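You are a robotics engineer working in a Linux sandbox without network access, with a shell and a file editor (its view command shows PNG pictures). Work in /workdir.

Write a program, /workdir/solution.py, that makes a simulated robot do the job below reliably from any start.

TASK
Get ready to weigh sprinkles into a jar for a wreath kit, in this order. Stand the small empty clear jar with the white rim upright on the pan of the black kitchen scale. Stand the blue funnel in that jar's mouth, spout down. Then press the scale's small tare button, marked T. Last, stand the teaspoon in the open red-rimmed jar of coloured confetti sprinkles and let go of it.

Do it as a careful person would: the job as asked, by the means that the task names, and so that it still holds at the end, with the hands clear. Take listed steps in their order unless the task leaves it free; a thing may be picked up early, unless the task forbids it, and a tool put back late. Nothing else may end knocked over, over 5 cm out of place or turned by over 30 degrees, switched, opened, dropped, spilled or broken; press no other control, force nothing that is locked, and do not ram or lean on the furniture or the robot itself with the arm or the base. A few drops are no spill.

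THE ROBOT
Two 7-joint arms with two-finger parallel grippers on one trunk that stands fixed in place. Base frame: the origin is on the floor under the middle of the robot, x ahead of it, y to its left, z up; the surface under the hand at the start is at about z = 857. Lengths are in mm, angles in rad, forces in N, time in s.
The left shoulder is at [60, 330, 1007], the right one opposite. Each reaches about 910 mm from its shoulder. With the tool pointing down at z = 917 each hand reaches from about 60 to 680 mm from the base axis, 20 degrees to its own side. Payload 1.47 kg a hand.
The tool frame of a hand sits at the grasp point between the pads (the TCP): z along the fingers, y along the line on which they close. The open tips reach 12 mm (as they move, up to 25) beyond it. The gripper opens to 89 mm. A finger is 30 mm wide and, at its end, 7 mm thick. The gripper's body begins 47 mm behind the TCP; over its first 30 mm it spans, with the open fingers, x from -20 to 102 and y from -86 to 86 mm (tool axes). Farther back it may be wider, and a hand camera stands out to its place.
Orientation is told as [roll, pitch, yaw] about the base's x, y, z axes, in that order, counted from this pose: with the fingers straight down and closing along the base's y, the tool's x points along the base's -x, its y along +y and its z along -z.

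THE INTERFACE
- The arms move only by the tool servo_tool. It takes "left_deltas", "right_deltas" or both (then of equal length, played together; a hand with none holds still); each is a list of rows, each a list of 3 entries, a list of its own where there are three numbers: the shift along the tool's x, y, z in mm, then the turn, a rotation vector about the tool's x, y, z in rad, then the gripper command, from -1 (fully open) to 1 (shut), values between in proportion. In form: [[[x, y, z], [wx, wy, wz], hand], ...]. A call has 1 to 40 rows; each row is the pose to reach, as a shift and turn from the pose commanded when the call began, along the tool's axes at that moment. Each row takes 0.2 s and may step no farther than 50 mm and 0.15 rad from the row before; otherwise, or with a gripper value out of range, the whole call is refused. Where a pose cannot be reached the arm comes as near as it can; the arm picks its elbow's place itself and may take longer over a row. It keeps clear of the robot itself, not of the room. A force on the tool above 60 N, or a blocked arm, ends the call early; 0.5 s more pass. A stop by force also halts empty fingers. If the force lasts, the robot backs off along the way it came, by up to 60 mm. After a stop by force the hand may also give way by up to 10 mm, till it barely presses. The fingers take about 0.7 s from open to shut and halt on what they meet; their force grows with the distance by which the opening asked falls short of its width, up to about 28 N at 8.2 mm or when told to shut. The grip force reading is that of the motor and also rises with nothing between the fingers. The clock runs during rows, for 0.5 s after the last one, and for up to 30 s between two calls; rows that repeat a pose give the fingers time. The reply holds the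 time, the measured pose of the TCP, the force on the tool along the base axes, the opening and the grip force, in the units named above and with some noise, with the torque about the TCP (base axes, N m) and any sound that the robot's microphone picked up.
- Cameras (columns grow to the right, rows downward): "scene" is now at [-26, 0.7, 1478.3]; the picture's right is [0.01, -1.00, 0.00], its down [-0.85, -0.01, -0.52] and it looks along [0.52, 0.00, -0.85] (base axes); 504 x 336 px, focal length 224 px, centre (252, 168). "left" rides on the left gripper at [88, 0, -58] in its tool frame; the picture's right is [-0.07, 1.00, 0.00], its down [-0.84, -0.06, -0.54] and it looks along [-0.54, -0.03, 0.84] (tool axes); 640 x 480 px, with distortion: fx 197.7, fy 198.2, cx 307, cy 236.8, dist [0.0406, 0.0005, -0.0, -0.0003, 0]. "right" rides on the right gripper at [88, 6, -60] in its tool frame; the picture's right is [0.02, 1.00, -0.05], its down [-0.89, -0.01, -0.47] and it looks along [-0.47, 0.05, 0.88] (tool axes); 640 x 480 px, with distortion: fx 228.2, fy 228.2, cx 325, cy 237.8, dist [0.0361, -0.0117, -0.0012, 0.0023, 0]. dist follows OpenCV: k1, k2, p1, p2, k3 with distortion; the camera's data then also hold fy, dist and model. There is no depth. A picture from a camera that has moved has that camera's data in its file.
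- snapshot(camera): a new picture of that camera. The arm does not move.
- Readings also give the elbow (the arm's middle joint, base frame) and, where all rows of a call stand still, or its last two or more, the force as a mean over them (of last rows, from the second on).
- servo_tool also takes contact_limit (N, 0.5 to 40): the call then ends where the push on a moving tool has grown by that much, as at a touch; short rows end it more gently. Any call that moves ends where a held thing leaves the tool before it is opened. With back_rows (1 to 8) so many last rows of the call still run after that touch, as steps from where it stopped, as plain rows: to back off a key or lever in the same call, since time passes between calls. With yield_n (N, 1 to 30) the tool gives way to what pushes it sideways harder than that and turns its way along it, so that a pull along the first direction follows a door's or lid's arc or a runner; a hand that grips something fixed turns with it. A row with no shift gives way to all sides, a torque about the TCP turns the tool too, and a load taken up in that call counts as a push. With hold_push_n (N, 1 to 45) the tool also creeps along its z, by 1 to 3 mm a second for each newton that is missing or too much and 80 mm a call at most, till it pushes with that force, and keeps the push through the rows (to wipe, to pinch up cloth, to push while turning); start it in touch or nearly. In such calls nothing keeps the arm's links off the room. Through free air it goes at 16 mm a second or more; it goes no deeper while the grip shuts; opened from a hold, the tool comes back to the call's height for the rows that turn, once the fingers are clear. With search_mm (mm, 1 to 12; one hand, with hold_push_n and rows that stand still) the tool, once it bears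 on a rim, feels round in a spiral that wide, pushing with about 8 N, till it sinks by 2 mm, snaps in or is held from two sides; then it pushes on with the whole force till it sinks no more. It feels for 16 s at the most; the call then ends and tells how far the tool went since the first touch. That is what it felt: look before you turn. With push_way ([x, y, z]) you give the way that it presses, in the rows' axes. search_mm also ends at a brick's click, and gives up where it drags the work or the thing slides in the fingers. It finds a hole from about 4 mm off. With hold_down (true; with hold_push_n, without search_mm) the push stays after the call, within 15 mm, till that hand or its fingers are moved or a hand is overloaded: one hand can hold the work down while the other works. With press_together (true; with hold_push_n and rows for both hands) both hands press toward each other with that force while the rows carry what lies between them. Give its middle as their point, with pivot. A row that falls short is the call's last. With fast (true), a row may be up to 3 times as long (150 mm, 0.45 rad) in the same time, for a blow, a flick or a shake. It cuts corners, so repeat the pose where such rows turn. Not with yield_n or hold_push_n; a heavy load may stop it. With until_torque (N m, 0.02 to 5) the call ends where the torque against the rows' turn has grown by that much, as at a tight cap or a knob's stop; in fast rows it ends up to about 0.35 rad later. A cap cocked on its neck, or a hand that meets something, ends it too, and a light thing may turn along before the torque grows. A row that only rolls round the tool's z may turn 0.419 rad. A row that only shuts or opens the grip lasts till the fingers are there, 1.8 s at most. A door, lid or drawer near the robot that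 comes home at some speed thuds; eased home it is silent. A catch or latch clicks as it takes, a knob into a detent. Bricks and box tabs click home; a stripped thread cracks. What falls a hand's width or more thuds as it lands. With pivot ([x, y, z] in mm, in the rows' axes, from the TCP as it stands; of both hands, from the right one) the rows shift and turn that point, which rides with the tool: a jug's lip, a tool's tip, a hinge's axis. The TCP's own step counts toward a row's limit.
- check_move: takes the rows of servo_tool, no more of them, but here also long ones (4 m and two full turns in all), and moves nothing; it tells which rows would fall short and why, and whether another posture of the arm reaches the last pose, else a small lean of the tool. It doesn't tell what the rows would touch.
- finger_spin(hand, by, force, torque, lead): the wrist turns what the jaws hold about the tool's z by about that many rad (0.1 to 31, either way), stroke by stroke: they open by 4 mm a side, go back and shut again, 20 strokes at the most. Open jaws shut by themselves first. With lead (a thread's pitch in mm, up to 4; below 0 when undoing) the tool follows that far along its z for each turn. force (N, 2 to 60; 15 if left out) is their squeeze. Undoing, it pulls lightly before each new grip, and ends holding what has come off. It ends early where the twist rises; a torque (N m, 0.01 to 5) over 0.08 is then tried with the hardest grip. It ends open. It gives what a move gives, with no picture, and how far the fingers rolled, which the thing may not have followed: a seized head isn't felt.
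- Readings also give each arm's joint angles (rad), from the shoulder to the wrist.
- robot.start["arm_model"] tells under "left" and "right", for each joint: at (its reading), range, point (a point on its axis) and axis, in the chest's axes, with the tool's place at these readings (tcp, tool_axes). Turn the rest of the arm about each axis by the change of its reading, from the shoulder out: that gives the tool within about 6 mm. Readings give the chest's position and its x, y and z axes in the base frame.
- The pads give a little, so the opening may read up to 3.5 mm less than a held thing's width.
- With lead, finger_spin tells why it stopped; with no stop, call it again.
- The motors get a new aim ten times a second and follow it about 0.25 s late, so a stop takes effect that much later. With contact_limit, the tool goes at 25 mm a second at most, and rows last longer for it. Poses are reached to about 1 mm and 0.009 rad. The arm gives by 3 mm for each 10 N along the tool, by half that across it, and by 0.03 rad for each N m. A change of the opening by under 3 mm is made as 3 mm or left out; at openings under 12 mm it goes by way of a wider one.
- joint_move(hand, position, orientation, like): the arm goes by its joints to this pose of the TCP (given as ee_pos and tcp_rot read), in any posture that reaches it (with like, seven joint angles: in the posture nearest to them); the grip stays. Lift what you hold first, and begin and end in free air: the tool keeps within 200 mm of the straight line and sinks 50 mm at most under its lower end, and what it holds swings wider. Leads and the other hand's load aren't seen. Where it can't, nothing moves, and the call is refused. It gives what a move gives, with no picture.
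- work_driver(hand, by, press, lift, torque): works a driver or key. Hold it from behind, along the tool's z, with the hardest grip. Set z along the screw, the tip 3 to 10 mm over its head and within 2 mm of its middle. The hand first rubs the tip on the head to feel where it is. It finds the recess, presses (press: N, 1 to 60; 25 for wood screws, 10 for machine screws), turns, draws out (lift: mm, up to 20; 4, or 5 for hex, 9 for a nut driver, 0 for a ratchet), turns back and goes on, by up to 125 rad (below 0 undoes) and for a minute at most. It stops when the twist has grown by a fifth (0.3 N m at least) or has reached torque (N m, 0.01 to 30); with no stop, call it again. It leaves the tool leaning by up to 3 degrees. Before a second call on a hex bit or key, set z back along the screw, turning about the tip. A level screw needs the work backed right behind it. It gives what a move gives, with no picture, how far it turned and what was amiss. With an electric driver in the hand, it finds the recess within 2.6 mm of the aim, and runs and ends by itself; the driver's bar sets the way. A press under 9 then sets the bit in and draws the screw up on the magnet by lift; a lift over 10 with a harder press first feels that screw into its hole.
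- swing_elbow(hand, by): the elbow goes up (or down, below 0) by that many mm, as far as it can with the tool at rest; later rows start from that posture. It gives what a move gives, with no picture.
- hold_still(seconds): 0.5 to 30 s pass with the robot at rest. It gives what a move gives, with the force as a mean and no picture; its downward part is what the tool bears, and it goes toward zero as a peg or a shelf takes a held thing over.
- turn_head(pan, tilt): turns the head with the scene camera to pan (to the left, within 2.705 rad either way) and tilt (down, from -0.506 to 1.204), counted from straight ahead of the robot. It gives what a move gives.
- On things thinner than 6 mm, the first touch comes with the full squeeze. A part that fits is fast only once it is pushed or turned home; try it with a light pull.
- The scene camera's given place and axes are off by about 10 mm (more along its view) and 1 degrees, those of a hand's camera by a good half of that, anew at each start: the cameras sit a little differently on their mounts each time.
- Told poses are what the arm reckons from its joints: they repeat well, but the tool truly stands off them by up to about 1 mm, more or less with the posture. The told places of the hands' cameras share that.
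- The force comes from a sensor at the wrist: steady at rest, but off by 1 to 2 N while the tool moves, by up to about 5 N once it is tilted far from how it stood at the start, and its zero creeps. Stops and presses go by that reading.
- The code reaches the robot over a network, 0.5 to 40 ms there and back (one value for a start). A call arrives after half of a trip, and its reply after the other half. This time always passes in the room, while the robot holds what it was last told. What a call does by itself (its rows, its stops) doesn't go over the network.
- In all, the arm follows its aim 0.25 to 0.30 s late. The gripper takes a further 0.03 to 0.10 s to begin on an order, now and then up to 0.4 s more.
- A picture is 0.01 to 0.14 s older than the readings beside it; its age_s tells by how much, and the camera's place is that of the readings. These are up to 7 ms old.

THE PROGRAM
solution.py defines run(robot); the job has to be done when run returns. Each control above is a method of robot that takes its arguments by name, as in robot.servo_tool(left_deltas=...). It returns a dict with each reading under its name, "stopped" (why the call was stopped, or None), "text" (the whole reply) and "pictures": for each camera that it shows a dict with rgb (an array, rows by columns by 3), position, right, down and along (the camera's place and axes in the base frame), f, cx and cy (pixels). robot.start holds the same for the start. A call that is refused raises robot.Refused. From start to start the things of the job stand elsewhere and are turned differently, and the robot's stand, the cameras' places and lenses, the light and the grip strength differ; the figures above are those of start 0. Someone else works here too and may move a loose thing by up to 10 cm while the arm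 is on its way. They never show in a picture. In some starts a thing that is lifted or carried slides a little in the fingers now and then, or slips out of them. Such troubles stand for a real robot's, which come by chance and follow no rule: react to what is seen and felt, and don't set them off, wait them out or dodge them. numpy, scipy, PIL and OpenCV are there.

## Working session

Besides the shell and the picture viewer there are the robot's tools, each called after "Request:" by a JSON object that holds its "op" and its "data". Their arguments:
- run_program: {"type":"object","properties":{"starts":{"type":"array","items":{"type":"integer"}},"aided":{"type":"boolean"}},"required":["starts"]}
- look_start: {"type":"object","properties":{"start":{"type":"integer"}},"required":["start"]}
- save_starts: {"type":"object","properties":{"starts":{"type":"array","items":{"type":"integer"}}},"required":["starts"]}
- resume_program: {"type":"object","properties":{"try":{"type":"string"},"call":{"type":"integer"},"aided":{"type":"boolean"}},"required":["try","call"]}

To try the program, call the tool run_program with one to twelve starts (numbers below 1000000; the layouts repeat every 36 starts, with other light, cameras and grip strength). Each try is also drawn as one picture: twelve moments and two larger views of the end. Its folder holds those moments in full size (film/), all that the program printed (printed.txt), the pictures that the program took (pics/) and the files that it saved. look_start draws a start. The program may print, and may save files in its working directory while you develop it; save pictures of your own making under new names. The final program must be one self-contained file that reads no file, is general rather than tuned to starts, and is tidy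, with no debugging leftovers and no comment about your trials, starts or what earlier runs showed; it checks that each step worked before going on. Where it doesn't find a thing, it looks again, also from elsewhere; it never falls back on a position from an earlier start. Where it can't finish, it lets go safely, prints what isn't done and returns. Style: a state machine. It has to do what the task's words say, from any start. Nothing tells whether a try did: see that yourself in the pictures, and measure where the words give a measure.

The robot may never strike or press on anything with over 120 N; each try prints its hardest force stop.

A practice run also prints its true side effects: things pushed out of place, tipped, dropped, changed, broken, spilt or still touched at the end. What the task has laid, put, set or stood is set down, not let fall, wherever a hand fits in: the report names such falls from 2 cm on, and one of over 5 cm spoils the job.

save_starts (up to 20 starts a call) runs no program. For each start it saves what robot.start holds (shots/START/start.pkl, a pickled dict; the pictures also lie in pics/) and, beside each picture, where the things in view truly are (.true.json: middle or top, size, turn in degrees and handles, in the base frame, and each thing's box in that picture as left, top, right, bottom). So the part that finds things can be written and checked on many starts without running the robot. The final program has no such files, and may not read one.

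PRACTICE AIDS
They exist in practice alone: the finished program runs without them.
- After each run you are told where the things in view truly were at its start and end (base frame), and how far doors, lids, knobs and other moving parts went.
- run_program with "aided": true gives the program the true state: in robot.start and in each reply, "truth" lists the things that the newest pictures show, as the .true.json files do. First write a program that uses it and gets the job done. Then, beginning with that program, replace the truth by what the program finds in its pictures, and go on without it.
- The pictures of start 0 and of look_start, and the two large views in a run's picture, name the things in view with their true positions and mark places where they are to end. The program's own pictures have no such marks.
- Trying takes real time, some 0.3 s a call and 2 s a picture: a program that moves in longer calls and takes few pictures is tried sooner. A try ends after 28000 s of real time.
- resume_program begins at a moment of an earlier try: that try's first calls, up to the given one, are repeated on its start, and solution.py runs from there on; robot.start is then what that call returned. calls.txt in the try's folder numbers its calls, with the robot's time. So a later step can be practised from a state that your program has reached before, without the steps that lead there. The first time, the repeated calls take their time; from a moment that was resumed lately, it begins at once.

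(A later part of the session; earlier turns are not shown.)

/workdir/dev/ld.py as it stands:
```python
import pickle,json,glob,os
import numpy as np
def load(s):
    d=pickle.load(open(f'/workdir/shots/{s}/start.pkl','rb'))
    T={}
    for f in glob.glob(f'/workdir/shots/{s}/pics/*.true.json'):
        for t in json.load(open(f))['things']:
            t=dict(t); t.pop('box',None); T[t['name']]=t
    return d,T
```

```bash
cd /workdir && cat dev/p8_job.py
```

```text
# ---------------------------------------------------------------- the job

class State(enum.Enum):
    SURVEY = enum.auto()
    TAKE_JAR = enum.auto()
    PLACE_JAR = enum.auto()
    TAKE_FUNNEL = enum.auto()
    HAND_OVER = enum.auto()
    PLACE_FUNNEL = enum.auto()
    TARE = enum.auto()
    TAKE_SPOON = enum.auto()
    PLACE_SPOON = enum.auto()
    REVIEW = enum.auto()
    RECOVER = enum.auto()
    GIVE_UP = enum.auto()
    END = enum.auto()


# The steps in their order: the state that begins each, and its wording.
STEPS = {"jar": (State.TAKE_JAR, "stand the empty jar on the scale"),
         "funnel": (State.TAKE_FUNNEL, "stand the funnel in the jar"),
         "tare": (State.TARE, "press the tare button"),
         "spoon": (State.TAKE_SPOON, "stand the teaspoon in the sprinkles")}
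MOST_SETBACKS = 14
TARE_FORCES = (10, 18, 30, 40)
JAR_SPOT = np.array([-8.0, 28.0, 0.0])  # on the pan, a little away from the button


def lowest_edge(axes):
    """The middle of the lowest edge of the shut finger tips, as an offset from the TCP."""
    side = np.clip(-axes[2, :2] / 0.1, -1, 1)
    return axes @ [15 * side[0], 7 * side[1], 25]


def rim_pinches(funnel, offset=0.0):
    """The two tool poses that pinch the funnel's wall near its highest place, clear of the tab."""
    angle = wrap(bearing(funnel.R.T @ UP) + offset)
    outward = heading(np.copysign(max(abs(angle), 38 * DEG), angle))
    slope = FUNNEL_FLARE - 5 * DEG
    inward = np.cos(slope) * UP - np.sin(slope) * outward
    return [funnel @ Pose(54.5 * outward + 6 * UP, axes_from(inward, side * np.cross(UP, outward)))
            for side in (-1, 1)]


def spoon_routes(foot, grasp):
    """Ways for a spoon that is held like that: in sight of the jar, over it, inside it, down."""
    stages = ((40, 0, JAR_HEIGHT + 30), (8, 0, JAR_HEIGHT + 20), (8, 3, 20), (18, 4, 5))
    return [[spoon_over(foot, azimuth, tilt * DEG, [aside, 0, height]) @ grasp.inverse()
             for tilt, aside, height in stages] for azimuth in np.arange(0, 360, 20) * DEG]


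class Job:
    """Each state is a method that does and checks one step and returns the next state."""

    def __init__(self, robot):
        self.bench = Bench(robot)
        self.surveyed = False
        self.done = set()
        self.presses = 0
        self.setbacks = 0

    def run(self):
        state = State.SURVEY
        while state is not State.END:
            try:
                state = getattr(self, state.name.lower())()
            except Setback as setback:
                print(f"{state.name}: {setback}")
                state = self.after_setback(State.RECOVER)

    def after_setback(self, state):
        self.setbacks += 1
        self.bench.variety = min(0.25 * (self.setbacks - 1), 1.5)
        return state if self.setbacks <= MOST_SETBACKS else State.GIVE_UP

    def next_step(self):
        return next((STEPS[step][0] for step in STEPS if step not in self.done), State.REVIEW)

    def finish(self, step, confirmed):
        """Notes the step as done; unless a picture confirms that, it is reviewed first."""
        self.done.add(step)
        return self.next_step() if confirmed else State.REVIEW

    # ---- handling

    def holder(self):
        return next((arm for arm in self.bench.arms if arm.load), None)

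    @staticmethod
    def feel_way(arm, goal, what):
        if arm.slide(goal, step=5, contact_limit=5):
            raise Setback(f"the {arm.side} hand met something on its way to {what}")

    def seize(self, arm, name, widths, use):
        """Eases the fingers up to the thing, shuts them hard, and checks width and force."""
        arm.grip(widths[1], rows=4)
        arm.grip(0.0)
        if not widths[0] < arm.width < widths[1]:
            raise Setback(f"the fingers shut to {arm.width:.0f} mm, which is not the {name}")
        if arm.reading("finger_force") < 10:
            raise Setback(f"the grip on the {name} is weak")
        arm.load = Load(name, arm.pose.inverse() @ self.bench.things[name], widths, arm.pose, use)
        return use

    def let_go(self, arm):
        load, arm.load = arm.load, None
        self.bench.things[load.name] = arm.pose @ load.grasp
        return load.name

    def release(self, arm, opening, retreat):
        self.let_go(arm)
        arm.grip(opening, rows=7)
        arm.move(arm.pose.backed(retreat), step=8)

    def set_down(self, arm):
        """Lowers what is between the fingers until it rests, and opens them."""
        self.bench.lose(self.let_go(arm))
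        arm.command("hold_still", seconds=1.0)
        if arm.width > 2.5:
            arm.slide(Pose(at_height(arm.pose.p, self.bench.table + 15), arm.pose.R), step=2,
                      contact_limit=3)
            arm.grip(arm.width + 25, rows=7)

    def put_back(self, arm):
        """Sets the load down where it was taken, or else right under the hand."""
        with contextlib.suppress(Setback):
            self.bench.begin([Option(arm, [arm.load.taken_at.shifted(45 * UP)])])
        self.set_down(arm)
        self.bench.withdraw(arm)

    def clear_hands(self):
        """Gets rid of what has slipped, and takes the empty hands out of the way."""
        for arm in self.bench.arms:
            if arm.load and arm.load.slipped:
                self.set_down(arm)
        for arm in sorted(self.bench.arms, key=lambda each: -each.pose.p[2]):
            if not arm.load:
                self.bench.withdraw(arm)

    # ---- checks

    def jar_on_pan(self, view):
        bench = self.bench
        sureness, jar = bench.sight("jar", view, bench.things["scale"].p)
        if sureness >= 1:
            bench.things["jar"] = jar
        return sureness >= 1 and bench.on_pan(jar.p, JAR_RADIUS)

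    def funnel_in_jar(self, view):
        things = self.bench.things
        if "jar" not in things or not self.bench.on_pan(things["jar"].p):
            return False
        upright = Pose(things["jar"].p + (FUNNEL_LENGTH + 3) * UP, TOOL_DOWN)
        outline = Outline.around(view, upright)
        agreement, funnel = fit_funnel([outline], upright, (12.0, 0.25))
        if (agreement < 0.65 or angle_between(funnel.R[:, 2], -UP) > 35 * DEG
                or level_distance(funnel.p, upright.p) > 40 or abs(funnel.p[2] - upright.p[2]) > 28):
            return False
        things["funnel"] = with_tab(outline, funnel)
        return True

    def steps_seen_on_scale(self):
        """Which of jar, funnel and tare hold, by as many looks at the scale as that takes."""
        bench, holding, readings = self.bench, set(), []
        for view in bench.look_round(bench.pose_of("scale").apply(0.6 * DISPLAY), 380):
            if bench.update("scale", view) < np.inf:
                readings.append(display_reads_zero(view, bench.things["scale"]))
            if self.jar_on_pan(view):
                holding.add("jar")
            if self.funnel_in_jar(view):
                holding |= {"jar", "funnel"}
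            if "funnel" in holding and self.presses and True in readings:
                holding.add("tare")
            if readings and self.done <= holding | {"spoon"}:
                return holding
        if not readings:
            bench.lose("scale")
            raise Setback("the scale is not seen where it was")
        if "funnel" in holding and False not in readings:  # glare on the display: go by the click
            holding |= self.done & {"tare"}
        return holding

    def spoon_in_sprinkles(self, view):
        self.bench.update("sprinkles", view)
        return handle_score(view, self.bench.things["sprinkles"].p) > 0.62

    def see_held_funnel(self, arm):
        view = arm.look()
        funnel = arm.pose @ arm.load.grasp
        agreement, funnel = fit_funnel([Outline.around(view, funnel)], funnel)
        if agreement < 0.65:
            raise Setback("the funnel is not seen in the hand")
        arm.load.grasp = arm.pose.inverse() @ funnel
        return view

    # ---- states

    def survey(self):
        """Calibrates both hand cameras on the cutting mat and finds the things."""
        bench, views = self.bench, {}
        for arm in (bench.right, bench.left):
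            side, views[arm] = np.sign(arm.chain.shoulder[1]), []
            for x, y, azimuth, lean, distance in (
                    (590, side * 150, -15, 28, 330), (560, 75, -80, 10, 300),
                    (580, 75, -25, 50, 290), (560, 75, 60, 5, 300),
                    (340, side * 20, -45, 15, 330), (330, side * 320, 0, 0, 360)):
                target = np.array([x, y + 40 * bench.variety * bench.dice.normal(), bench.table])
                pose = viewpoint(target, side * azimuth * DEG, lean * DEG, distance)
                bench.begin([Option(arm, [pose])])
                views[arm].append(arm.look())
        errors, level = calibrate([views[arm][:4] for arm in bench.arms], bench.table)
        bench.table = level - MAT_THICKNESS
        for arm, error in zip(bench.arms, errors):
            arm.mount_error, arm.cast = error, colour_cast(views[arm][:4], level)
        views = [view.corrected(arm.mount_error, arm.cast) for arm in views for view in views[arm]]
        for name in ("scale", "jar", "funnel", "sprinkles", "spoon"):
            sightings = [(*bench.sight(name, view), view.camera.p) for view in views]
            ranked = [(sureness - level_distance(pose.p, camera) / 1000, pose)
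                      for sureness, pose, camera in sightings if sureness >= 1]
            if ranked:
                bench.things[name] = max(ranked, key=lambda entry: entry[0])[1]
        self.surveyed = True
        return self.next_step()

    def take_jar(self):
        bench = self.bench
        spot = bench.pose_of("scale").apply(JAR_SPOT)

        def options(jar):
            found = []
            for arm, lean, skew in itertools.product(bench.arms, (15, 24, 32, 40, 48, 56),
                                                     (-60, -30, 0, 30, 60)):
                grip, put = (Pose(foot + 34 * UP, leaning_tool(
                    bearing(foot - arm.chain.shoulder) + angle * DEG, lean * DEG))
                    for foot, angle in ((jar.p, skew), (spot, 0)))
                route = [grip.backed(95), grip, grip.shifted(40 * UP), put.shifted(22 * UP), put]
                penalty = (abs(skew) / 100 + abs(lean - 32) / 30 + bench.cramped(grip, 80, "jar")
                           + level_distance(arm.pose.p, jar.p) / 1000)
                found.append(Option(arm, route, penalty, 80))
            return found

        arm, route = bench.close_in("jar", options, "jar")
        self.feel_way(arm, route[1], "the jar")
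        return self.seize(arm, "jar", (44, 56), State.PLACE_JAR)

    def place_jar(self):
        bench, arm = self.bench, self.holder()
        spot, foot = bench.pose_of("scale").apply(JAR_SPOT), (arm.pose @ arm.load.grasp).p
        height = max(foot[2], bench.carry_height(foot, spot, 60))
        lifted = arm.pose.shifted((height - foot[2]) * UP)
        options = []
        for skew in range(-60, 61, 20):
            yaw = bearing(spot - arm.chain.shoulder) + skew * DEG - bearing(lifted.R[:, 2])
            put = arm.pose.turned(turn(yaw * UP), foot).shifted(spot - foot)
            route = [arm.pose, lifted, put.shifted((height - spot[2]) * UP), put]
            options.append(Option(arm, route, abs(skew) / 100))
        _, lifted, hover, put = bench.choose(options, from_here=True).route
        arm.move(lifted, step=12)
        arm.move(hover, step=20)
        if STILL < bench.update("scale", arm.look()) < np.inf:
            raise Setback("the scale is not where it was")
        if not arm.slide(put.shifted(-12 * UP), step=2, contact_limit=3):
            raise Setback("the jar did not come to rest on the pan")
        self.release(arm, 80, 100)
        view = arm.look()
        return self.finish("jar", bench.update("scale", view) < np.inf and self.jar_on_pan(view))

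    def take_funnel(self):
        """Takes the funnel by its spout if it stands mouth down, by its rim if it lies."""
        bench = self.bench

        def stands(funnel):
            return angle_between(funnel.R[:, 2], UP) < 45 * DEG

        def by_spout(funnel):
            for arm, azimuth in itertools.product(bench.arms, np.arange(-180, 180, 20) * DEG):
                grip = Pose(funnel.apply([0, 0, 106]), leaning_tool(azimuth, 42 * DEG))
                away = bearing(arm.chain.shoulder - bench.other(arm).chain.shoulder)
                yield Option(arm, [grip.backed(80), grip, grip.shifted(50 * UP)],
                             0.2 * wrap(azimuth - away) ** 2 + 2 * (arm is bench.left))

        def by_rim(funnel):
            for arm, offset in itertools.product(bench.arms, (-50, -25, 0, 25, 50)):
                for pinch in rim_pinches(funnel, offset * DEG):
                    yield Option(arm, [pinch.backed(70), pinch, pinch.shifted(60 * UP)],
                                 abs(offset) / 25, 45)

        arm, route = bench.close_in(
            "funnel", lambda funnel: by_spout(funnel) if stands(funnel) else by_rim(funnel), "funnel")
        arm.opening = min(arm.opening, 55)
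        self.feel_way(arm, route[1], "the funnel")
        if stands(bench.things["funnel"]):
            return self.seize(arm, "funnel", (9, 24), State.HAND_OVER)
        return self.seize(arm, "funnel", (2.5, 16), State.PLACE_FUNNEL)

    def hand_over(self):
        """One hand offers the funnel mouth first, and the other takes it by the rim."""
        bench, giver = self.bench, self.holder()
        taker, grasp = bench.other(giver), giver.load.grasp
        away = bearing(giver.chain.shoulder - taker.chain.shoulder)
        middle = (giver.pose @ grasp).apply(FUNNEL_MIDDLE)
        offers, takes = [], []
        for x, y, skew in itertools.product((330, 390), (120, 190, 260, 330), (-20, 0, 20)):
            spot = np.array([x, 0, 0]) + y * heading(away)
            spot[2] = max(bench.table + 110, bench.carry_height(middle, spot, 90) + 70)
            axes = leaning_tool(away + skew * DEG, -56 * DEG)
            offer = Pose(spot - axes @ grasp.apply(FUNNEL_MIDDLE), axes)
            lifted = giver.pose.shifted((spot[2] - middle[2]) * UP)
            offers.append(Option(giver, [giver.pose, lifted, offer, offer.backed(70)],
                                 level_distance(spot, middle) / 500 + spot[2] / 50, 50))
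            pinch = max(rim_pinches(offer @ grasp), key=lambda pose: pose.R[0, 0])
            takes.append(Option(taker, [pinch.backed(70), pinch], opening=45))
        costs = bench.rate(offers, from_here=True) + bench.rate(takes)
        if not np.isfinite(costs).any():
            raise Setback("there is no room to hand the funnel over")
        offer, take = offers[np.argmin(costs)], takes[np.argmin(costs)]
        giver.move(offer.route[1], step=12)
        giver.move(offer.route[2], step=20, turn_step=0.09)
        bench.go_to(take)
        funnel = giver.pose @ grasp
        outlines = [Outline.around(arm.look(), funnel) for arm in (giver, taker)]
        agreement, funnel = fit_funnel(outlines, funnel)
        if agreement < 0.6:
            raise Setback("the funnel is not seen in the hand that offers it")
        funnel = bench.things["funnel"] = with_tab(outlines[0], funnel)
        giver.load.grasp = giver.pose.inverse() @ funnel
        pinch = max(rim_pinches(funnel), key=lambda pose: pose.R[:, 0] @ taker.pose.R[:, 0])
        taker.move(pinch.backed(45))
        self.feel_way(taker, pinch, "the funnel's rim")
        state = self.seize(taker, "funnel", (2.5, 16), State.PLACE_FUNNEL)
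        self.release(giver, 50, 70)
        bench.park(giver)
        return state

    def place_funnel(self):
        bench, arm = self.bench, self.holder()

        def upright(tip_height):
            funnel = arm.pose @ arm.load.grasp
            tip = funnel.apply(FUNNEL_TIP)
            return arm.pose.turned(swing(funnel.R[:, 2], -UP), tip).shifted(
                bench.things["jar"].p + tip_height * UP - tip)

        self.see_held_funnel(arm)
        foot, middle = bench.things["jar"].p, arm.load.grasp.apply(FUNNEL_MIDDLE)
        spot = arm.pose.apply(middle)
        options = []
        for skew, pull in itertools.product(range(-105, 106, 15), (0, 50, 100)):
            nearer = spot + pull * heading(bearing(arm.chain.shoulder - spot))
            lift = max(0, bench.carry_height(spot, nearer, 100) + 95 - spot[2])
            hover = upright(JAR_HEIGHT + 22)
            yaw = bearing(foot - arm.chain.shoulder) + skew * DEG - bearing(hover.R[:, 2])
            hover = hover.turned(turn(yaw * UP), foot)
            righted = hover.shifted(at_height(nearer - hover.apply(middle), 0))
            route = [arm.pose, arm.pose.shifted(lift * UP), righted, hover, hover.shifted(-80 * UP)]
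            options.append(Option(arm, route, (abs(skew) + pull / 2 + lift) / 100, 30))
        for pose in bench.choose(options, "jar", from_here=True).route[1:4]:
            arm.move(pose, step=20, turn_step=0.09)
        for _ in range(5):
            if not self.jar_on_pan(self.see_held_funnel(arm)):
                raise Setback("the jar is not seen on the pan under the funnel")
            tip = (arm.pose @ arm.load.grasp).apply(FUNNEL_TIP)
            if level_distance(tip, bench.things["jar"].p) < 4:
                break
            arm.move(upright(JAR_HEIGHT + 22), step=8, turn_step=0.04)
        if arm.slide(upright(JAR_HEIGHT - 18), step=3, contact_limit=3):
            raise Setback("the spout met the jar's rim")
        self.see_held_funnel(arm)
        arm.move(upright(JAR_HEIGHT - 22), step=3)
        arm.slide(upright(-4), step=2, contact_limit=3)
        self.see_held_funnel(arm)
        if (arm.pose @ arm.load.grasp).apply(FUNNEL_TIP)[2] > foot[2] + 16:
            raise Setback("the spout did not go down into the jar")
        self.release(arm, 30, 70)
        return self.finish("funnel", self.funnel_in_jar(arm.look()))

    def tare(self):
        """Presses the button with shut fingers, leaning clear of the funnel."""
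        bench = self.bench

        def options(scale):
            button, found = scale.apply(BUTTON), []
            inward = bearing(scale.apply(JAR_SPOT) - button)
            for arm, skew, lean, roll in itertools.product(
                    bench.arms, range(-120, 121, 30), (9, 18, 30, 42), (0, 90, 180, 270)):
                axes = leaning_tool(inward + skew * DEG, lean * DEG) @ turn(roll * DEG * UP)
                press = Pose(button - lowest_edge(axes), axes)
                headroom = min(press.apply(Chain.HAND[:, :3])[:, 2] - Chain.HAND[:, 3]) - button[2]
                hides_display = axes[:, 0] @ scale.R[:, 0] > 0.6
                found.append(Option(arm, [press.shifted(60 * UP), press],
                                    lean / 20 + max(0, 45 - headroom) / 10 + hides_display, 0.0))
            return found

        arm, (hover, press) = bench.close_in("scale", options)
        force = TARE_FORCES[min(self.presses, len(TARE_FORCES) - 1)]
        arm.move(press.shifted(9 * UP), step=12)
        self.presses += 1
        arm.slide(press.shifted(-(6 + 0.7 * force) * UP), step=1, contact_limit=force)
        clicked = "click" in bench.link.readings["text"]
        arm.move(hover, step=12)
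        if not clicked:
            raise Setback(f"the button did not click at {force} N")
        return self.finish("tare", display_reads_zero(arm.look(), bench.things["scale"]))

    def take_spoon(self):
        """Takes the handle with the fingers leaning towards the bowl, just over the table."""
        bench = self.bench
        foot = bench.pose_of("sprinkles").p

        def options(spoon):
            found = []
            for arm, (lean, roll) in itertools.product(
                    bench.arms, ((38, 0), (28, 0), (18, 0), (7, 0), (18, 180), (7, 180))):
                axes = leaning_tool(bearing(spoon.R[:, 0]), lean * DEG) @ turn(roll * DEG * UP)
                grip = Pose(spoon.apply([-32, 0, 0]) - lowest_edge(axes), axes)
                later = [Option(arm, route, opening=35)
                         for route in spoon_routes(foot, grip.inverse() @ spoon)[::2]]
                penalty = ((38 - lean) / 12 + bench.cramped(grip, 28, "spoon")
                           + bench.rate(later, "sprinkles", "spoon").min())
                found.append(Option(arm, [grip.shifted(80 * UP), grip], penalty, 40))
            return found

        arm, (_, grip) = bench.close_in("spoon", options)
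        arm.opening = 28
        arm.move(grip.shifted(14 * UP), step=12)
        if not arm.slide(grip.shifted(-8 * UP), step=1, contact_limit=3):
            raise Setback("the fingers did not find the table beside the spoon")
        arm.move(arm.pose.shifted(1.5 * UP))
        return self.seize(arm, "spoon", (3, 14), State.PLACE_SPOON)

    def place_spoon(self):
        bench, arm = self.bench, self.holder()
        arm.move(arm.pose.shifted(max(0, bench.table + 100 - arm.pose.p[2]) * UP), step=12)
        _, (_, hover, inside, down) = bench.close_in("sprinkles", lambda jar: [
            Option(arm, route, opening=35) for route in spoon_routes(jar.p, arm.load.grasp)])
        arm.move(hover, turn_step=0.08)
        if arm.slide(inside, step=3, contact_limit=3):
            raise Setback("the spoon met the jar's rim")
        if STILL < bench.update("sprinkles", arm.look()) < np.inf:
            raise Setback("the jar of sprinkles is not where it was")
        arm.slide(down, step=1.5, contact_limit=2.5)
        self.release(arm, 35, 60)
        return self.finish("spoon", confirmed=False)

    def review(self):
        """Looks from several sides at what has been set up, and notes which steps hold."""
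        bench, holding = self.bench, self.steps_seen_on_scale()
        if self.presses:
            views = bench.look_round(bench.pose_of("sprinkles").p + JAR_HEIGHT * UP, 310)
            if any(map(self.spoon_in_sprinkles, views if "spoon" in self.done else [next(views)])):
                holding.add("spoon")
        undone, self.done = self.done - holding, holding
        for step in undone:
            print(f"REVIEW: it is still to do: {STEPS[step][1]}")
            bench.lose(step)
        if holding != STEPS.keys():
            return self.after_setback(self.next_step()) if undone else self.next_step()
        for arm in bench.arms:
            bench.park(arm)
        return State.END

    def recover(self):
        """Goes on with what is still held, or puts it back and looks at how things stand."""
        self.clear_hands()
        arm = self.holder()
        if arm and arm.load.retries:
            arm.load.retries -= 1
            return arm.load.use
        if arm:
            self.put_back(arm)
        return State.REVIEW if self.surveyed else State.SURVEY

    def give_up(self):
        with contextlib.suppress(Setback):
            self.clear_hands()
        if self.holder():
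            with contextlib.suppress(Setback):
                self.put_back(self.holder())
        for step, (_, wording) in STEPS.items():
            if step not in self.done:
                print(f"Not done: {wording}.")
        return State.END


def run(robot):
    Job(robot).run()
```

```bash
cd /workdir && cat dev/p4_calib.py dev/p6_funnel.py; cat dev/t13.py dev/t12.py dev/ds.py dev/wrap.py; ls runs
```

```text
def grey(rgb):
    return rgb.astype(np.float32).mean(-1)


def blur(image, sigma):
    return cv2.GaussianBlur(image, (0, 0), sigma)


def disc(radius):
    return cv2.getStructuringElement(cv2.MORPH_ELLIPSE, (2 * int(round(radius)) + 1,) * 2)


def mat_from_above(view, level):
    """A sheet under the camera, the picture on it, and the mask of the pale cutting mat."""
    sheet = Sheet(at_height(view.camera.p, level), 380, 1.0)
    rgb, seen = view.from_above(sheet)
    pale = seen & (grey(rgb) > 0.6 * np.percentile(grey(rgb)[seen], 88))
    return sheet, rgb, pale, seen


def colour_cast(views, level):
    """The camera's tint and gain, taken from the grey of the mat."""
    colours = [rgb[pale] for _, rgb, pale, _ in (mat_from_above(view, level) for view in views)]
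    return np.median(np.concatenate(colours), axis=0) / MAT_GREY


def mat_features(view, level):
    """SIFT features of the mat seen from above: their places, camera rays and descriptors."""
    sheet, rgb, pale, seen = mat_from_above(view, level)
    mat = cv2.morphologyEx(pale.astype(np.uint8), cv2.MORPH_CLOSE, disc(16))
    mask = mat & cv2.erode(seen.astype(np.uint8), disc(6))
    sift = cv2.SIFT_create(nfeatures=2500, contrastThreshold=0.015)
    keys, descriptors = sift.detectAndCompute(grey(rgb).astype(np.uint8), mask)
    if len(keys) < 20:
        raise Setback("a picture shows too little of the mat")
    places = sheet.to_room([key.pt for key in keys])
    return places, view.local_rays(view.project(places)), descriptors


def matched_rays(views, level):
    """For features that two views share: the views' numbers and the rays in each camera."""
    features = [mat_features(view, level) for view in views]
    pairs, rays = [], []
    for i, j in itertools.combinations(range(len(views)), 2):
        (places_i, rays_i, marks_i), (places_j, rays_j, marks_j) = features[i], features[j]
        near = spatial.distance.cdist(places_i, places_j) < 45
        for found in cv2.BFMatcher().knnMatch(marks_i, marks_j, 2, near.astype(np.uint8)):
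            if len(found) == 2 and found[0].distance < min(0.65 * found[1].distance, 220):
                pairs.append((i, j))
                rays.append((rays_i[found[0].queryIdx], rays_j[found[0].trainIdx]))
    return np.array(pairs), np.array(rays)


def mat_gaps(views, level):
    """A function of mount error and level: how far apart two views put each shared feature."""
    pairs, rays = matched_rays(views, level)
    if len(pairs) < 60:
        raise Setback("the pictures of the mat share too few features")
    places = np.array([view.told.p for view in views])[pairs]
    axes = np.array([view.told.R for view in views])[pairs]

    def gaps(mount_error, z):
        origins = places + axes @ mount_error[:3]
        ways = np.einsum("nkij,nkj->nki", axes, rays @ turn(mount_error[3:]).T)
        hits = origins + ways * (z - origins[..., 2:]) / ways[..., 2:]
        return (hits[:, 0] - hits[:, 1])[:, :2]

    return gaps


def calibrate(view_sets, level):
    """The error of each hand camera's mount and the mat's height, from their views of the mat."""
    cameras = [mat_gaps(views, level) for views in view_sets]
    expected = np.array([0, 0, 0, 0, 0, 0] * len(cameras) + [level])
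    spread = np.array([5, 5, 5, 0.01, 0.01, 0.01] * len(cameras) + [20])

    def gaps(guess):
        return [camera(error, guess[-1]) for camera, error in zip(cameras, guess[:-1].reshape(-1, 6))]

    def misfit(guess):
        return np.concatenate([np.concatenate(gaps(guess)).ravel(), (guess - expected) / spread])

    guess = expected
    for tolerance in (6.0, 2.0, 0.8):
        guess = optimize.least_squares(misfit, guess, x_scale=spread, loss="cauchy",
                                       f_scale=tolerance).x
    if any((np.linalg.norm(gap, axis=1) < 1.5).sum() < 40 for gap in gaps(guess)):
        raise Setback("the pictures of the mat do not agree")
    return guess[:-1].reshape(-1, 6), float(guess[-1])


# ---------------------------------------------------------------- finding the funnel

FUNNEL_PARTS = [np.vstack([circle(FUNNEL_RADIUS, 0, 48), circle(FUNNEL_RADIUS, 4.5, 48),
                           circle(8.3, FUNNEL_NECK, 12)]),
                np.vstack([circle(8, FUNNEL_NECK, 12), circle(6, FUNNEL_LENGTH, 12)])]
FUNNEL_MIDDLE = np.array([0.0, 0.0, 45.0])
FUNNEL_TIP = np.array([0.0, 0.0, FUNNEL_LENGTH])


def blue_mask(view):
    colour = blur(view.rgb.astype(np.float32), 0.7) + 4
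    blue = (colour[..., 2] > 1.5 * colour[..., 0]) & (colour[..., 2] > 1.3 * colour[..., 1])
    return cv2.morphologyEx(blue.astype(np.uint8), cv2.MORPH_CLOSE, disc(1))


def funnel_silhouette(view, pose):
    mask = np.zeros(view.rgb.shape[:2], np.uint8)
    for part in FUNNEL_PARTS:
        pixels = np.rint(view.project(pose.apply(part))).astype(np.int32)
        cv2.fillConvexPoly(mask, cv2.convexHull(pixels), 1)
    return mask


class Outline:
    """A blue patch of a view, with the rays along its free edge."""

    def __init__(self, view, patch):
        self.view = view
        self.free = view.unhidden() > 0
        contours, _ = cv2.findContours(patch.astype(np.uint8), cv2.RETR_EXTERNAL,
                                       cv2.CHAIN_APPROX_NONE)
        self.patch = cv2.drawContours(np.zeros(patch.shape, np.uint8), contours, -1, 1, -1) > 0
        edge = np.concatenate([np.zeros((0, 1, 2), int), *contours])[:, 0]
        edge = edge[ndimage.binary_erosion(self.free)[edge[:, 1], edge[:, 0]]]
        self.rays = view.local_rays(edge[::len(edge) // 200 + 1]) if len(edge) > 40 else None

    @classmethod
    def around(cls, view, pose):
        """The blue that overlaps a funnel at that pose."""
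        labels, _ = ndimage.label(blue_mask(view))
        overlaps = np.bincount(labels[funnel_silhouette(view, pose) > 0], minlength=1)
        return cls(view, np.isin(labels, np.flatnonzero(overlaps[1:] > 25) + 1))

    def gaps(self, pose):
        """How far, in mm, each ray passes outside a funnel at that pose."""
        gaps = []
        for part in FUNNEL_PARTS:
            local = (self.view.camera.inverse() @ pose).apply(part)
            flat = local[:, :2] / np.maximum(local[:, 2:], 1)
            hull = local[cv2.convexHull(flat.astype(np.float32), returnPoints=False)[:, 0]]
            normals = unit(np.cross(np.roll(hull, -1, 0), hull))
            gaps.append((self.rays @ normals.T).max(1) * np.linalg.norm(local.mean(0)))
        return np.min(gaps, 0) + 0.3

    def overlap(self, pose):
        model = (funnel_silhouette(self.view, pose) > 0) & self.free
        patch = self.patch & self.free
        return (model & patch).sum() / max(1, (model | patch).sum())


def fit_funnel(outlines, guess, play=(8.0, 0.15)):
    """Agreement (up to 1) and pose of the funnel that fits the outlines best near a guess."""
    outlines = [outline for outline in outlines if outline.rays is not None]
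    if not outlines:
        return 0.0, guess
    middle = guess.apply(FUNNEL_MIDDLE)
    spread = np.concatenate([np.broadcast_to(play[0], 3), [play[1]] * 2])

    def moved(change):
        change = change * spread
        return guess.turned(turn(guess.R[:, :2] @ change[3:]), middle).shifted(change[:3])

    def gaps(change):
        return np.concatenate([outline.gaps(moved(change)) for outline in outlines])

    def misfit(change, tolerance):
        gap = gaps(change) / tolerance
        return np.concatenate([tolerance * np.sign(gap) * np.sqrt(np.log1p(gap ** 2)), 2 * change])

    change = np.zeros(5)
    for tolerance in (8.0, 2.5, 1.0):
        change = optimize.least_squares(misfit, change, args=(tolerance,), max_nfev=25,
                                        ftol=1e-4).x
    overlap = np.mean([outline.overlap(moved(change)) for outline in outlines])
    return float(overlap + np.mean(np.abs(gaps(change)) < 2.5)) / 2, moved(change)


def with_tab(outline, pose):
    """The pose turned about the funnel's axis so that its x points to the tab."""
    view = outline.view
    track = pose.apply(circle(FUNNEL_RADIUS + 12, 1, 72))[None]
    body = cv2.dilate(funnel_silhouette(view, pose), disc(2))
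    shown = view.sample((outline.free & (body == 0)).astype(np.uint8), track)[0]
    blue = view.sample(blue_mask(view), track)[0]
    evidence = np.where(shown, 2.0 * blue - 1, 0) + 0.05 * circle(1, 0, 72)[:, 0]
    best = np.argmax(ndimage.gaussian_filter1d(evidence, 1.0, mode="wrap"))
    return Pose(pose.p, pose.R @ turn(best * 5 * DEG * UP))


def find_funnel(view, table, allowed):
    """Agreement and pose of a funnel that stands or lies on the table at an allowed place."""
    labels, count = ndimage.label(blue_mask(view))
    areas = np.bincount(labels.ravel())
    for label in sorted(range(1, count + 1), key=lambda k: -areas[k])[:4]:
        outline = Outline(view, labels == label)
        pixel = np.argwhere(outline.patch).mean(0)[::-1]
        spot = at_height(view.on_level(pixel, table + 25)[0], table)
        if areas[label] < 400 or outline.rays is None or not allowed(spot):
            continue
        agreement, pose = fit_funnel([outline], Pose(spot, np.eye(3)), ((30, 30, 0.5), 0.002))
        if agreement < 0.85:
            spot = view.on_level(pixel, table + 45)[0]
            for azimuth in np.arange(0, 360, 45) * DEG:
                axis = np.cos(22 * DEG) * heading(azimuth) - np.sin(22 * DEG) * UP
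                lying = Pose(at_height(spot - 28 * axis, table + 55), axes_from(axis, -UP))
                other = fit_funnel([outline], lying, ((30, 30, 5), 0.4))
                if other[0] > agreement + 0.02:
                    agreement, pose = other
        if agreement > 0.7:
            return agreement, with_tab(outline, pose)
    return 0.0, None
import os
os.environ['OMP_NUM_THREADS']=os.environ['OPENBLAS_NUM_THREADS']='1'
exec(open('/workdir/dev/ds.py').read())
import multiprocessing; cv2.setNumThreads(1)
for a in sys.argv[2:]: exec(a)
NAME=sys.argv[1]; TN={'jar':'empty kit jar','sprinkles':'confetti sprinkles jar','scale':'kitchen scale','handle':'confetti sprinkles jar'}[NAME]
D=[d for d in dataset(globals().get('PRE',('008','009'))) if (d[1]<45 or NAME=='handle') and d[0]!='009_start7']
def one(k):
    run,i,e,v,table,T=D[k]; b=Bench.__new__(Bench); b.table=table
    b.things={'scale':Pose(np.array(T['kitchen scale']['centre'])+9*UP,turn(T['kitchen scale']['yaw']*DEG*UP))}
    t=T[TN]; c=np.array(t['centre'])
    if NAME=='handle':
        if level_distance(c,v.camera.p)>170 or i<12 or e['load']: return None
        p=Pose(at_height(c,table),np.eye(3)); s=handle_score(v,p.p); ok=vis=T['teaspoon']['tilt']>40 and level_distance(c,T['teaspoon']['centre'])<40
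    else:
        s,p=b.sight(NAME,v); ok=np.linalg.norm(p.p+(30 if NAME!='scale' else -9)*UP-c)<10
        pts=b.things['scale'].apply(SCALE_TOP.probes[:,0]) if NAME=='scale' else c+circle(23,17)
        vis=v.sample(v.unhidden(),pts[None]).mean()>230 and abs(c-v.camera.p)[:2].max()<290 and not(NAME=='jar' and level_distance(c,T['funnel']['centre'])<60)
    ims=[]
    for q in (p.p,c):
        r=130 if NAME=='scale' else 70; im=v.sample(v.rgb,Sheet(at_height(q,c[2]+17),r,r/61).points()); im=(255*(im/255.)**.6).astype(np.uint8); cv2.putText(im,f"{run[1:3]}/{run[9:]}#{i} {'+' if ok else '-'}{s:.2f}",(2,14),0,.4,(255,255,0)); ims.append(im)
    return s,ok,vis,ims,e['tag'],level_distance(p.p,c)
with multiprocessing.Pool(2) as pool: R=[r for r in pool.map(one,range(len(D))) if r]
pos=sorted([r for r in R if r[1] and r[2]],key=lambda r:r[0]); neg=sorted([r for r in R if not r[1]],key=lambda r:-r[0]); miss=[r for r in R if r[2] and not r[1]]
print(NAME,'pos',len(pos),*['%.2f'%r[0] for r in pos[:20]],'median %.2f'%pos[len(pos)//2][0]); print('neg',len(neg),*['%.2f'%r[0] for r in neg[:16]]); print('miss',len(miss))
show([r[3][0] for r in pos[:12]+neg[:24]]+[r[3][1] for r in miss[:12]],cols=12,out=f'/workdir/pics/{NAME}.png')
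import os
os.environ['OMP_NUM_THREADS']=os.environ['OPENBLAS_NUM_THREADS']='1'
exec(open('/workdir/dev/ds.py').read())
import multiprocessing; cv2.setNumThreads(1)
for a in sys.argv[1:]: exec(a)
D=[d for d in dataset(globals().get('PRE',('008','009','010','012'))) if d[2]['tag'] in('survey','take_spoon','spoon_mat','jar_lying') and not(d[0][:3] in('010','012') and d[1]<12)]
def one(k):
    run,i,e,v,table,T=D[k]; b=Bench.__new__(Bench); b.table=table; b.things={'scale':Pose(np.array(T['kitchen scale']['centre'])+9*UP,turn(T['kitchen scale']['yaw']*DEG*UP))}
    s,p=b.sight('spoon',v); t=T['teaspoon']; tp=Pose(at_height(t['centre'],table),turn(t['yaw']*DEG*UP))
    ok=level_distance(p.p,tp.p)<10 and abs(wrap(bearing(p.R[:,0])-t['yaw']*DEG))<0.2
    vis=v.sample(v.unhidden(),tp.apply([[[x,0,5] for x in range(-70,71,10)]])).min()>0 and abs(tp.p-v.camera.p)[:2].max()<290
    x,y=np.meshgrid(np.arange(-100,100,.8),np.arange(-40,40,.8)); ims=[]
    for q in (p,tp):
        im=v.sample(v.rgb,q.apply(np.dstack([x,y,0*x+5]))); im=(255*(im/255.)**.6).astype(np.uint8); cv2.putText(im,f"{run[1:3]}/{run[9:]}#{i} {'+' if ok else '-'}{s:.2f}",(2,14),0,.5,(255,255,0)); ims.append(im)
    return s,ok,vis,ims,e['tag'],level_distance(p.p,tp.p)
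with multiprocessing.Pool(2) as pool: R=pool.map(one,range(len(D)))
pos=sorted([r for r in R if r[1] and r[2]],key=lambda r:r[0]); neg=sorted([r for r in R if not r[1]],key=lambda r:-r[0]); miss=[r for r in R if r[2] and not r[1]]
print('pos',len(pos),*['%.2f'%r[0] for r in pos[:25]]); print('neg',len(neg),*['%.2f'%r[0] for r in neg[:12]]); print('miss',len(miss)); print('mat',*['%s%.2f'%('-+'[int(r[1])],r[0]) for r in R if r[4] in('spoon_mat','jar_lying')])
print('close',*['%.2f/%.1f'%(r[0],r[5]) for r in pos if r[4]=='take_spoon'])
show([r[3][0] for r in pos[:18]+neg[:18]]+[r[3][1] for r in miss[:18]],cols=6)
# dataset of calibrated views with truth
exec(open('/workdir/dev/env.py').read())
import os
def dataset(pre=('008','009','010','012')):
    for run in sorted(os.listdir('/workdir/runs')):
        if run[:3] not in pre: continue
        log=getlog(run); last={e['side']:e for e in log}; table=log[-1]['table']; T={}; cast={}
        for s in last: cast[s]=colour_cast([mkview(e,last[s]['mount'],1.0) for e in log[:12] if e['side']==s][:4],table+2)
        for e in log[:12]: T.update(truth(e))
        for i,e in enumerate(log):
            T.update(truth(e))
            yield run,i,e,mkview(e,last[e['side']]['mount'],cast[e['side']]),table,dict(T)
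# development only: logs states, stops, looks and (if aided) the truth beside the beliefs
import rec, inspect, traceback
np.set_printoptions(precision=1,suppress=True,linewidth=250)
LOGF=open('log.txt','w')
def log(*a): print(*a,file=LOGF,flush=True)
NAMES={'jar':'empty kit jar','funnel':'funnel','spoon':'teaspoon','sprinkles':'confetti sprinkles jar','scale':'kitchen scale'}
CTR={'jar':[0,0,30],'sprinkles':[0,0,30],'funnel':[10,0,62.5],'spoon':[0,0,7.2],'scale':[0,0,-9]}
G={}
def now_truth(): return {t['name']:t for t in G['link'].readings.get('truth') or []}
def cmp(name,pose):
    t=now_truth().get(NAMES[name])
    return f"{name}@{pose.apply(CTR[name])}"+('' if not t else f" err{pose.apply(CTR[name])-t['centre']} tilt{t['tilt']}")
rec.record(Arm); _look=Arm.look
def look(self):
    self.link.tag=G['state']; v=_look(self); s=''
    rec.LOG[-1].update(things={k:(p.p,p.R) for k,p in G['job'].bench.things.items()},table=G['job'].bench.table,load=self.load and (self.load.name,self.load.grasp.p,self.load.grasp.R))
    if self.load:
        t=now_truth().get(NAMES[self.load.name]); s=cmp(self.load.name,self.pose@self.load.grasp)+(f" inhand{self.pose.inverse().apply(t['centre'])}" if t else '')
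    if G['state']!='survey': log(f"   look#{len(rec.LOG)-1} {self.side[0]} {self.pose.p} w{self.width} f{self.reading('finger_force')} Fz{self.reading('force')[2]}",s)
    return v
Arm.look=look
_call=Link.call
def call(self,control,**a):
    G['link']=self; r=_call(self,control,**a); G['n']=G.get('n',0)+1
    extra=[l for l in r['text'].split('\n') if 'sound' in l or 'heard' in l or 'microph' in l]
    if r['stopped'] or extra:
        side='left' if 'left_deltas' in a or a.get('hand')=='left' else 'right'
        log(f"   stop call{G['n']} t{r['clock']} {r[side+'_ee_pos']}",(r['stopped'] or '')[:75],*extra)
    return r
Link.call=call
_upd=Bench.update
def upd(self,name,*a,**k):
    m=_upd(self,name,*a,**k); log(f"     update moved {m:.1f} score {G.get('score',0):.2f}",cmp(name,self.things[name])); return m
Bench.update=upd
_sight=Bench.sight
def sight(self,*a,**k):
    r=_sight(self,*a,**k); G['score']=r[0]; return r
Bench.sight=sight
_jp=Job.jar_on_pan
def jp(self,v):
    r=_jp(self,v); log(f"     jar_on_pan {r} sure {G['score']:.2f}",cmp('jar',self.bench.things['jar']) if 'jar' in self.bench.things else ''); return r
Job.jar_on_pan=jp
_hs=handle_score
def handle_score(*a):
    r=_hs(*a); log(f"     handle {r:.2f}"); return r
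_dz=display_reads_zero
def display_reads_zero(*a):
    r=_dz(*a); log(f"     zero {r}"); return r
_sw=Arm.swing_to
def sw(self,*a):
    try: return _sw(self,*a)
    except NoWay as e: log('   REFUSED',self.side,self.posture,a[1],e); raise
Arm.swing_to=sw
_ff=fit_funnel
def fit_funnel(*a,**k):
    r=_ff(*a,**k)
    if inspect.stack()[1].function!='find_funnel': log(f"     fit {r[0]:.2f} tilt{angle_between(r[1].R[:,2],UP)/DEG:.1f} tip{r[1].apply(FUNNEL_TIP)}",cmp('funnel',r[1]))
    return r
_ch=Bench.choose
def choose(self,options,*a,**k):
    o=_ch(self,options,*a,**k)
    if len(options)>1: log(f"   plan {o.arm.side[0]} az{bearing(o.route[-1].R[:,2])/DEG:.0f} lean{angle_between(o.route[-1].R[:,2],-UP)/DEG:.0f} cam{bearing(o.route[-1].R[:,0])/DEG:.0f} pen{o.penalty:.1f} q{o.posture}")
    return o
Bench.choose=choose
def _state(name):
    old=getattr(Job,name)
    def f(self):
        G['state']=name; G['job']=self; G['link']=self.bench.link; log(f"{name.upper()} t{self.bench.link.readings['clock']} call{G.get('n',0)}")
        try: r=old(self)
        except Setback as e: log('  SETBACK',e); raise
        if name=='survey': log('   table',round(self.bench.table,1),*[f"{k}{p.apply(CTR[k])}" for k,p in self.bench.things.items()])
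        return r
    setattr(Job,name,f)
for _s in State:
    if hasattr(Job,_s.name.lower()): _state(_s.name.lower())
_run=run
def run(robot):
    try: _run(robot)
    finally:
        rec.save(); T={}
        for e in rec.LOG: T.update({t['name']:t for t in e['truth'] or []})
        log('END',*[f"{k}{T[n]['centre']} tilt{T[n]['tilt']}" for k,n in NAMES.items() if n in T])
002_start0
003_start0
003_start1
003_start2
003_start3
003_start4
003_start5
004_start0
005_start0
006_start0
007_start0
008_start1
008_start2
008_start3
008_start4
008_start5
008_start6
009_start10
009_start11
009_start12
009_start7
009_start8
009_start9
010_start12
011_start12
012_start12
013_start11
013_start13
013_start14
013_start15
013_start16
013_start7
014_start14
015_start14
016_start14
```

```bash
cd /workdir; cat dev/devsol.py dev/tags.py dev/pick.py dev/env.py
```

```text
import sys,glob; sys.path.insert(0,'/workdir/dev')
for f in sorted(glob.glob('/workdir/dev/p[0-9]*.py'))+['/workdir/dev/wrap.py']: exec(compile(open(f).read(),f,'exec'))
exec(open('/workdir/dev/env.py').read())
log=getlog(sys.argv[1]); w=int(sys.argv[2]); ims=[]
for i,e in enumerate(log):
    if e['tag'] in sys.argv[3:] or str(i) in sys.argv[3:]:
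        im=e['picture']['rgb'].copy(); cv2.putText(im,f"{i} {e['tag']}",(5,22),0,0.8,(255,255,0),2); ims.append(im)
show(ims,cols=1500//w,w=w)
exec(open('/workdir/dev/env.py').read())
ims=[]; w=int(sys.argv[1])
for a in sys.argv[2:]:
    run,idx=a.split(':'); log=getlog(run)
    for i in idx.split(','):
        e=log[int(i)]; im=(255*(e['picture']['rgb']/255.)**.75).astype(np.uint8); cv2.putText(im,f"{run} {i} {e['tag']}",(5,22),0,0.7,(255,255,0),2); ims.append(im)
show(ims,cols=1500//w,w=w)
import sys,time,pickle,glob,json; sys.path.insert(0,'/workdir/dev')
for _f in sorted(glob.glob('/workdir/dev/p[0-9]*.py')): exec(compile(open(_f).read(),_f,'exec'))
np.set_printoptions(precision=1,suppress=True,linewidth=170)
from ld import load
def getlog(run): return pickle.load(open(f'/workdir/runs/{run}/log.pkl','rb'))
def mkview(e,m=None,cast=None): return View(e['picture'],e['mount'] if m is None else m,Pose(e['p'],e['R']),e['width'],e.get('cast',1.0) if cast is None else cast)
def truth(e): return {t['name']:t for t in e['truth'] or []}
def show(ims,out='/workdir/pics/a.png',cols=3,w=None):
    ims=[np.dstack([i]*3) if i.ndim==2 else i for i in ims]
    ims=[np.clip(i,0,255).astype(np.uint8) for i in ims]
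    if w: ims=[cv2.resize(i,(w,int(i.shape[0]*w/i.shape[1])),interpolation=cv2.INTER_AREA if w<i.shape[1] else cv2.INTER_CUBIC) for i in ims]
    h=max(i.shape[0] for i in ims); w=max(i.shape[1] for i in ims)
    o=np.zeros((h*((len(ims)+cols-1)//cols),w*cols,3),np.uint8)
    for k,i in enumerate(ims): o[k//cols*h:k//cols*h+i.shape[0],k%cols*w:k%cols*w+i.shape[1]]=i
    cv2.imwrite(out,o[...,::-1])
```

```bash
cd /workdir && time python dev/t13.py handle "PRE=('008','009','013')"
```

```text
handle pos 21 0.33 0.36 0.43 0.45 0.64 0.65 0.68 0.78 0.85 0.85 0.90 0.96 0.98 0.99 0.99 1.00 1.00 1.00 1.00 1.00 median 0.90
neg 102 0.97 0.87 0.86 0.80 0.80 0.67 0.67 0.63 0.62 0.60 0.60 0.59 0.58 0.57 0.56 0.54
miss 0
real	0m29.901s
user	0m36.277s
sys	0m3.725s
```

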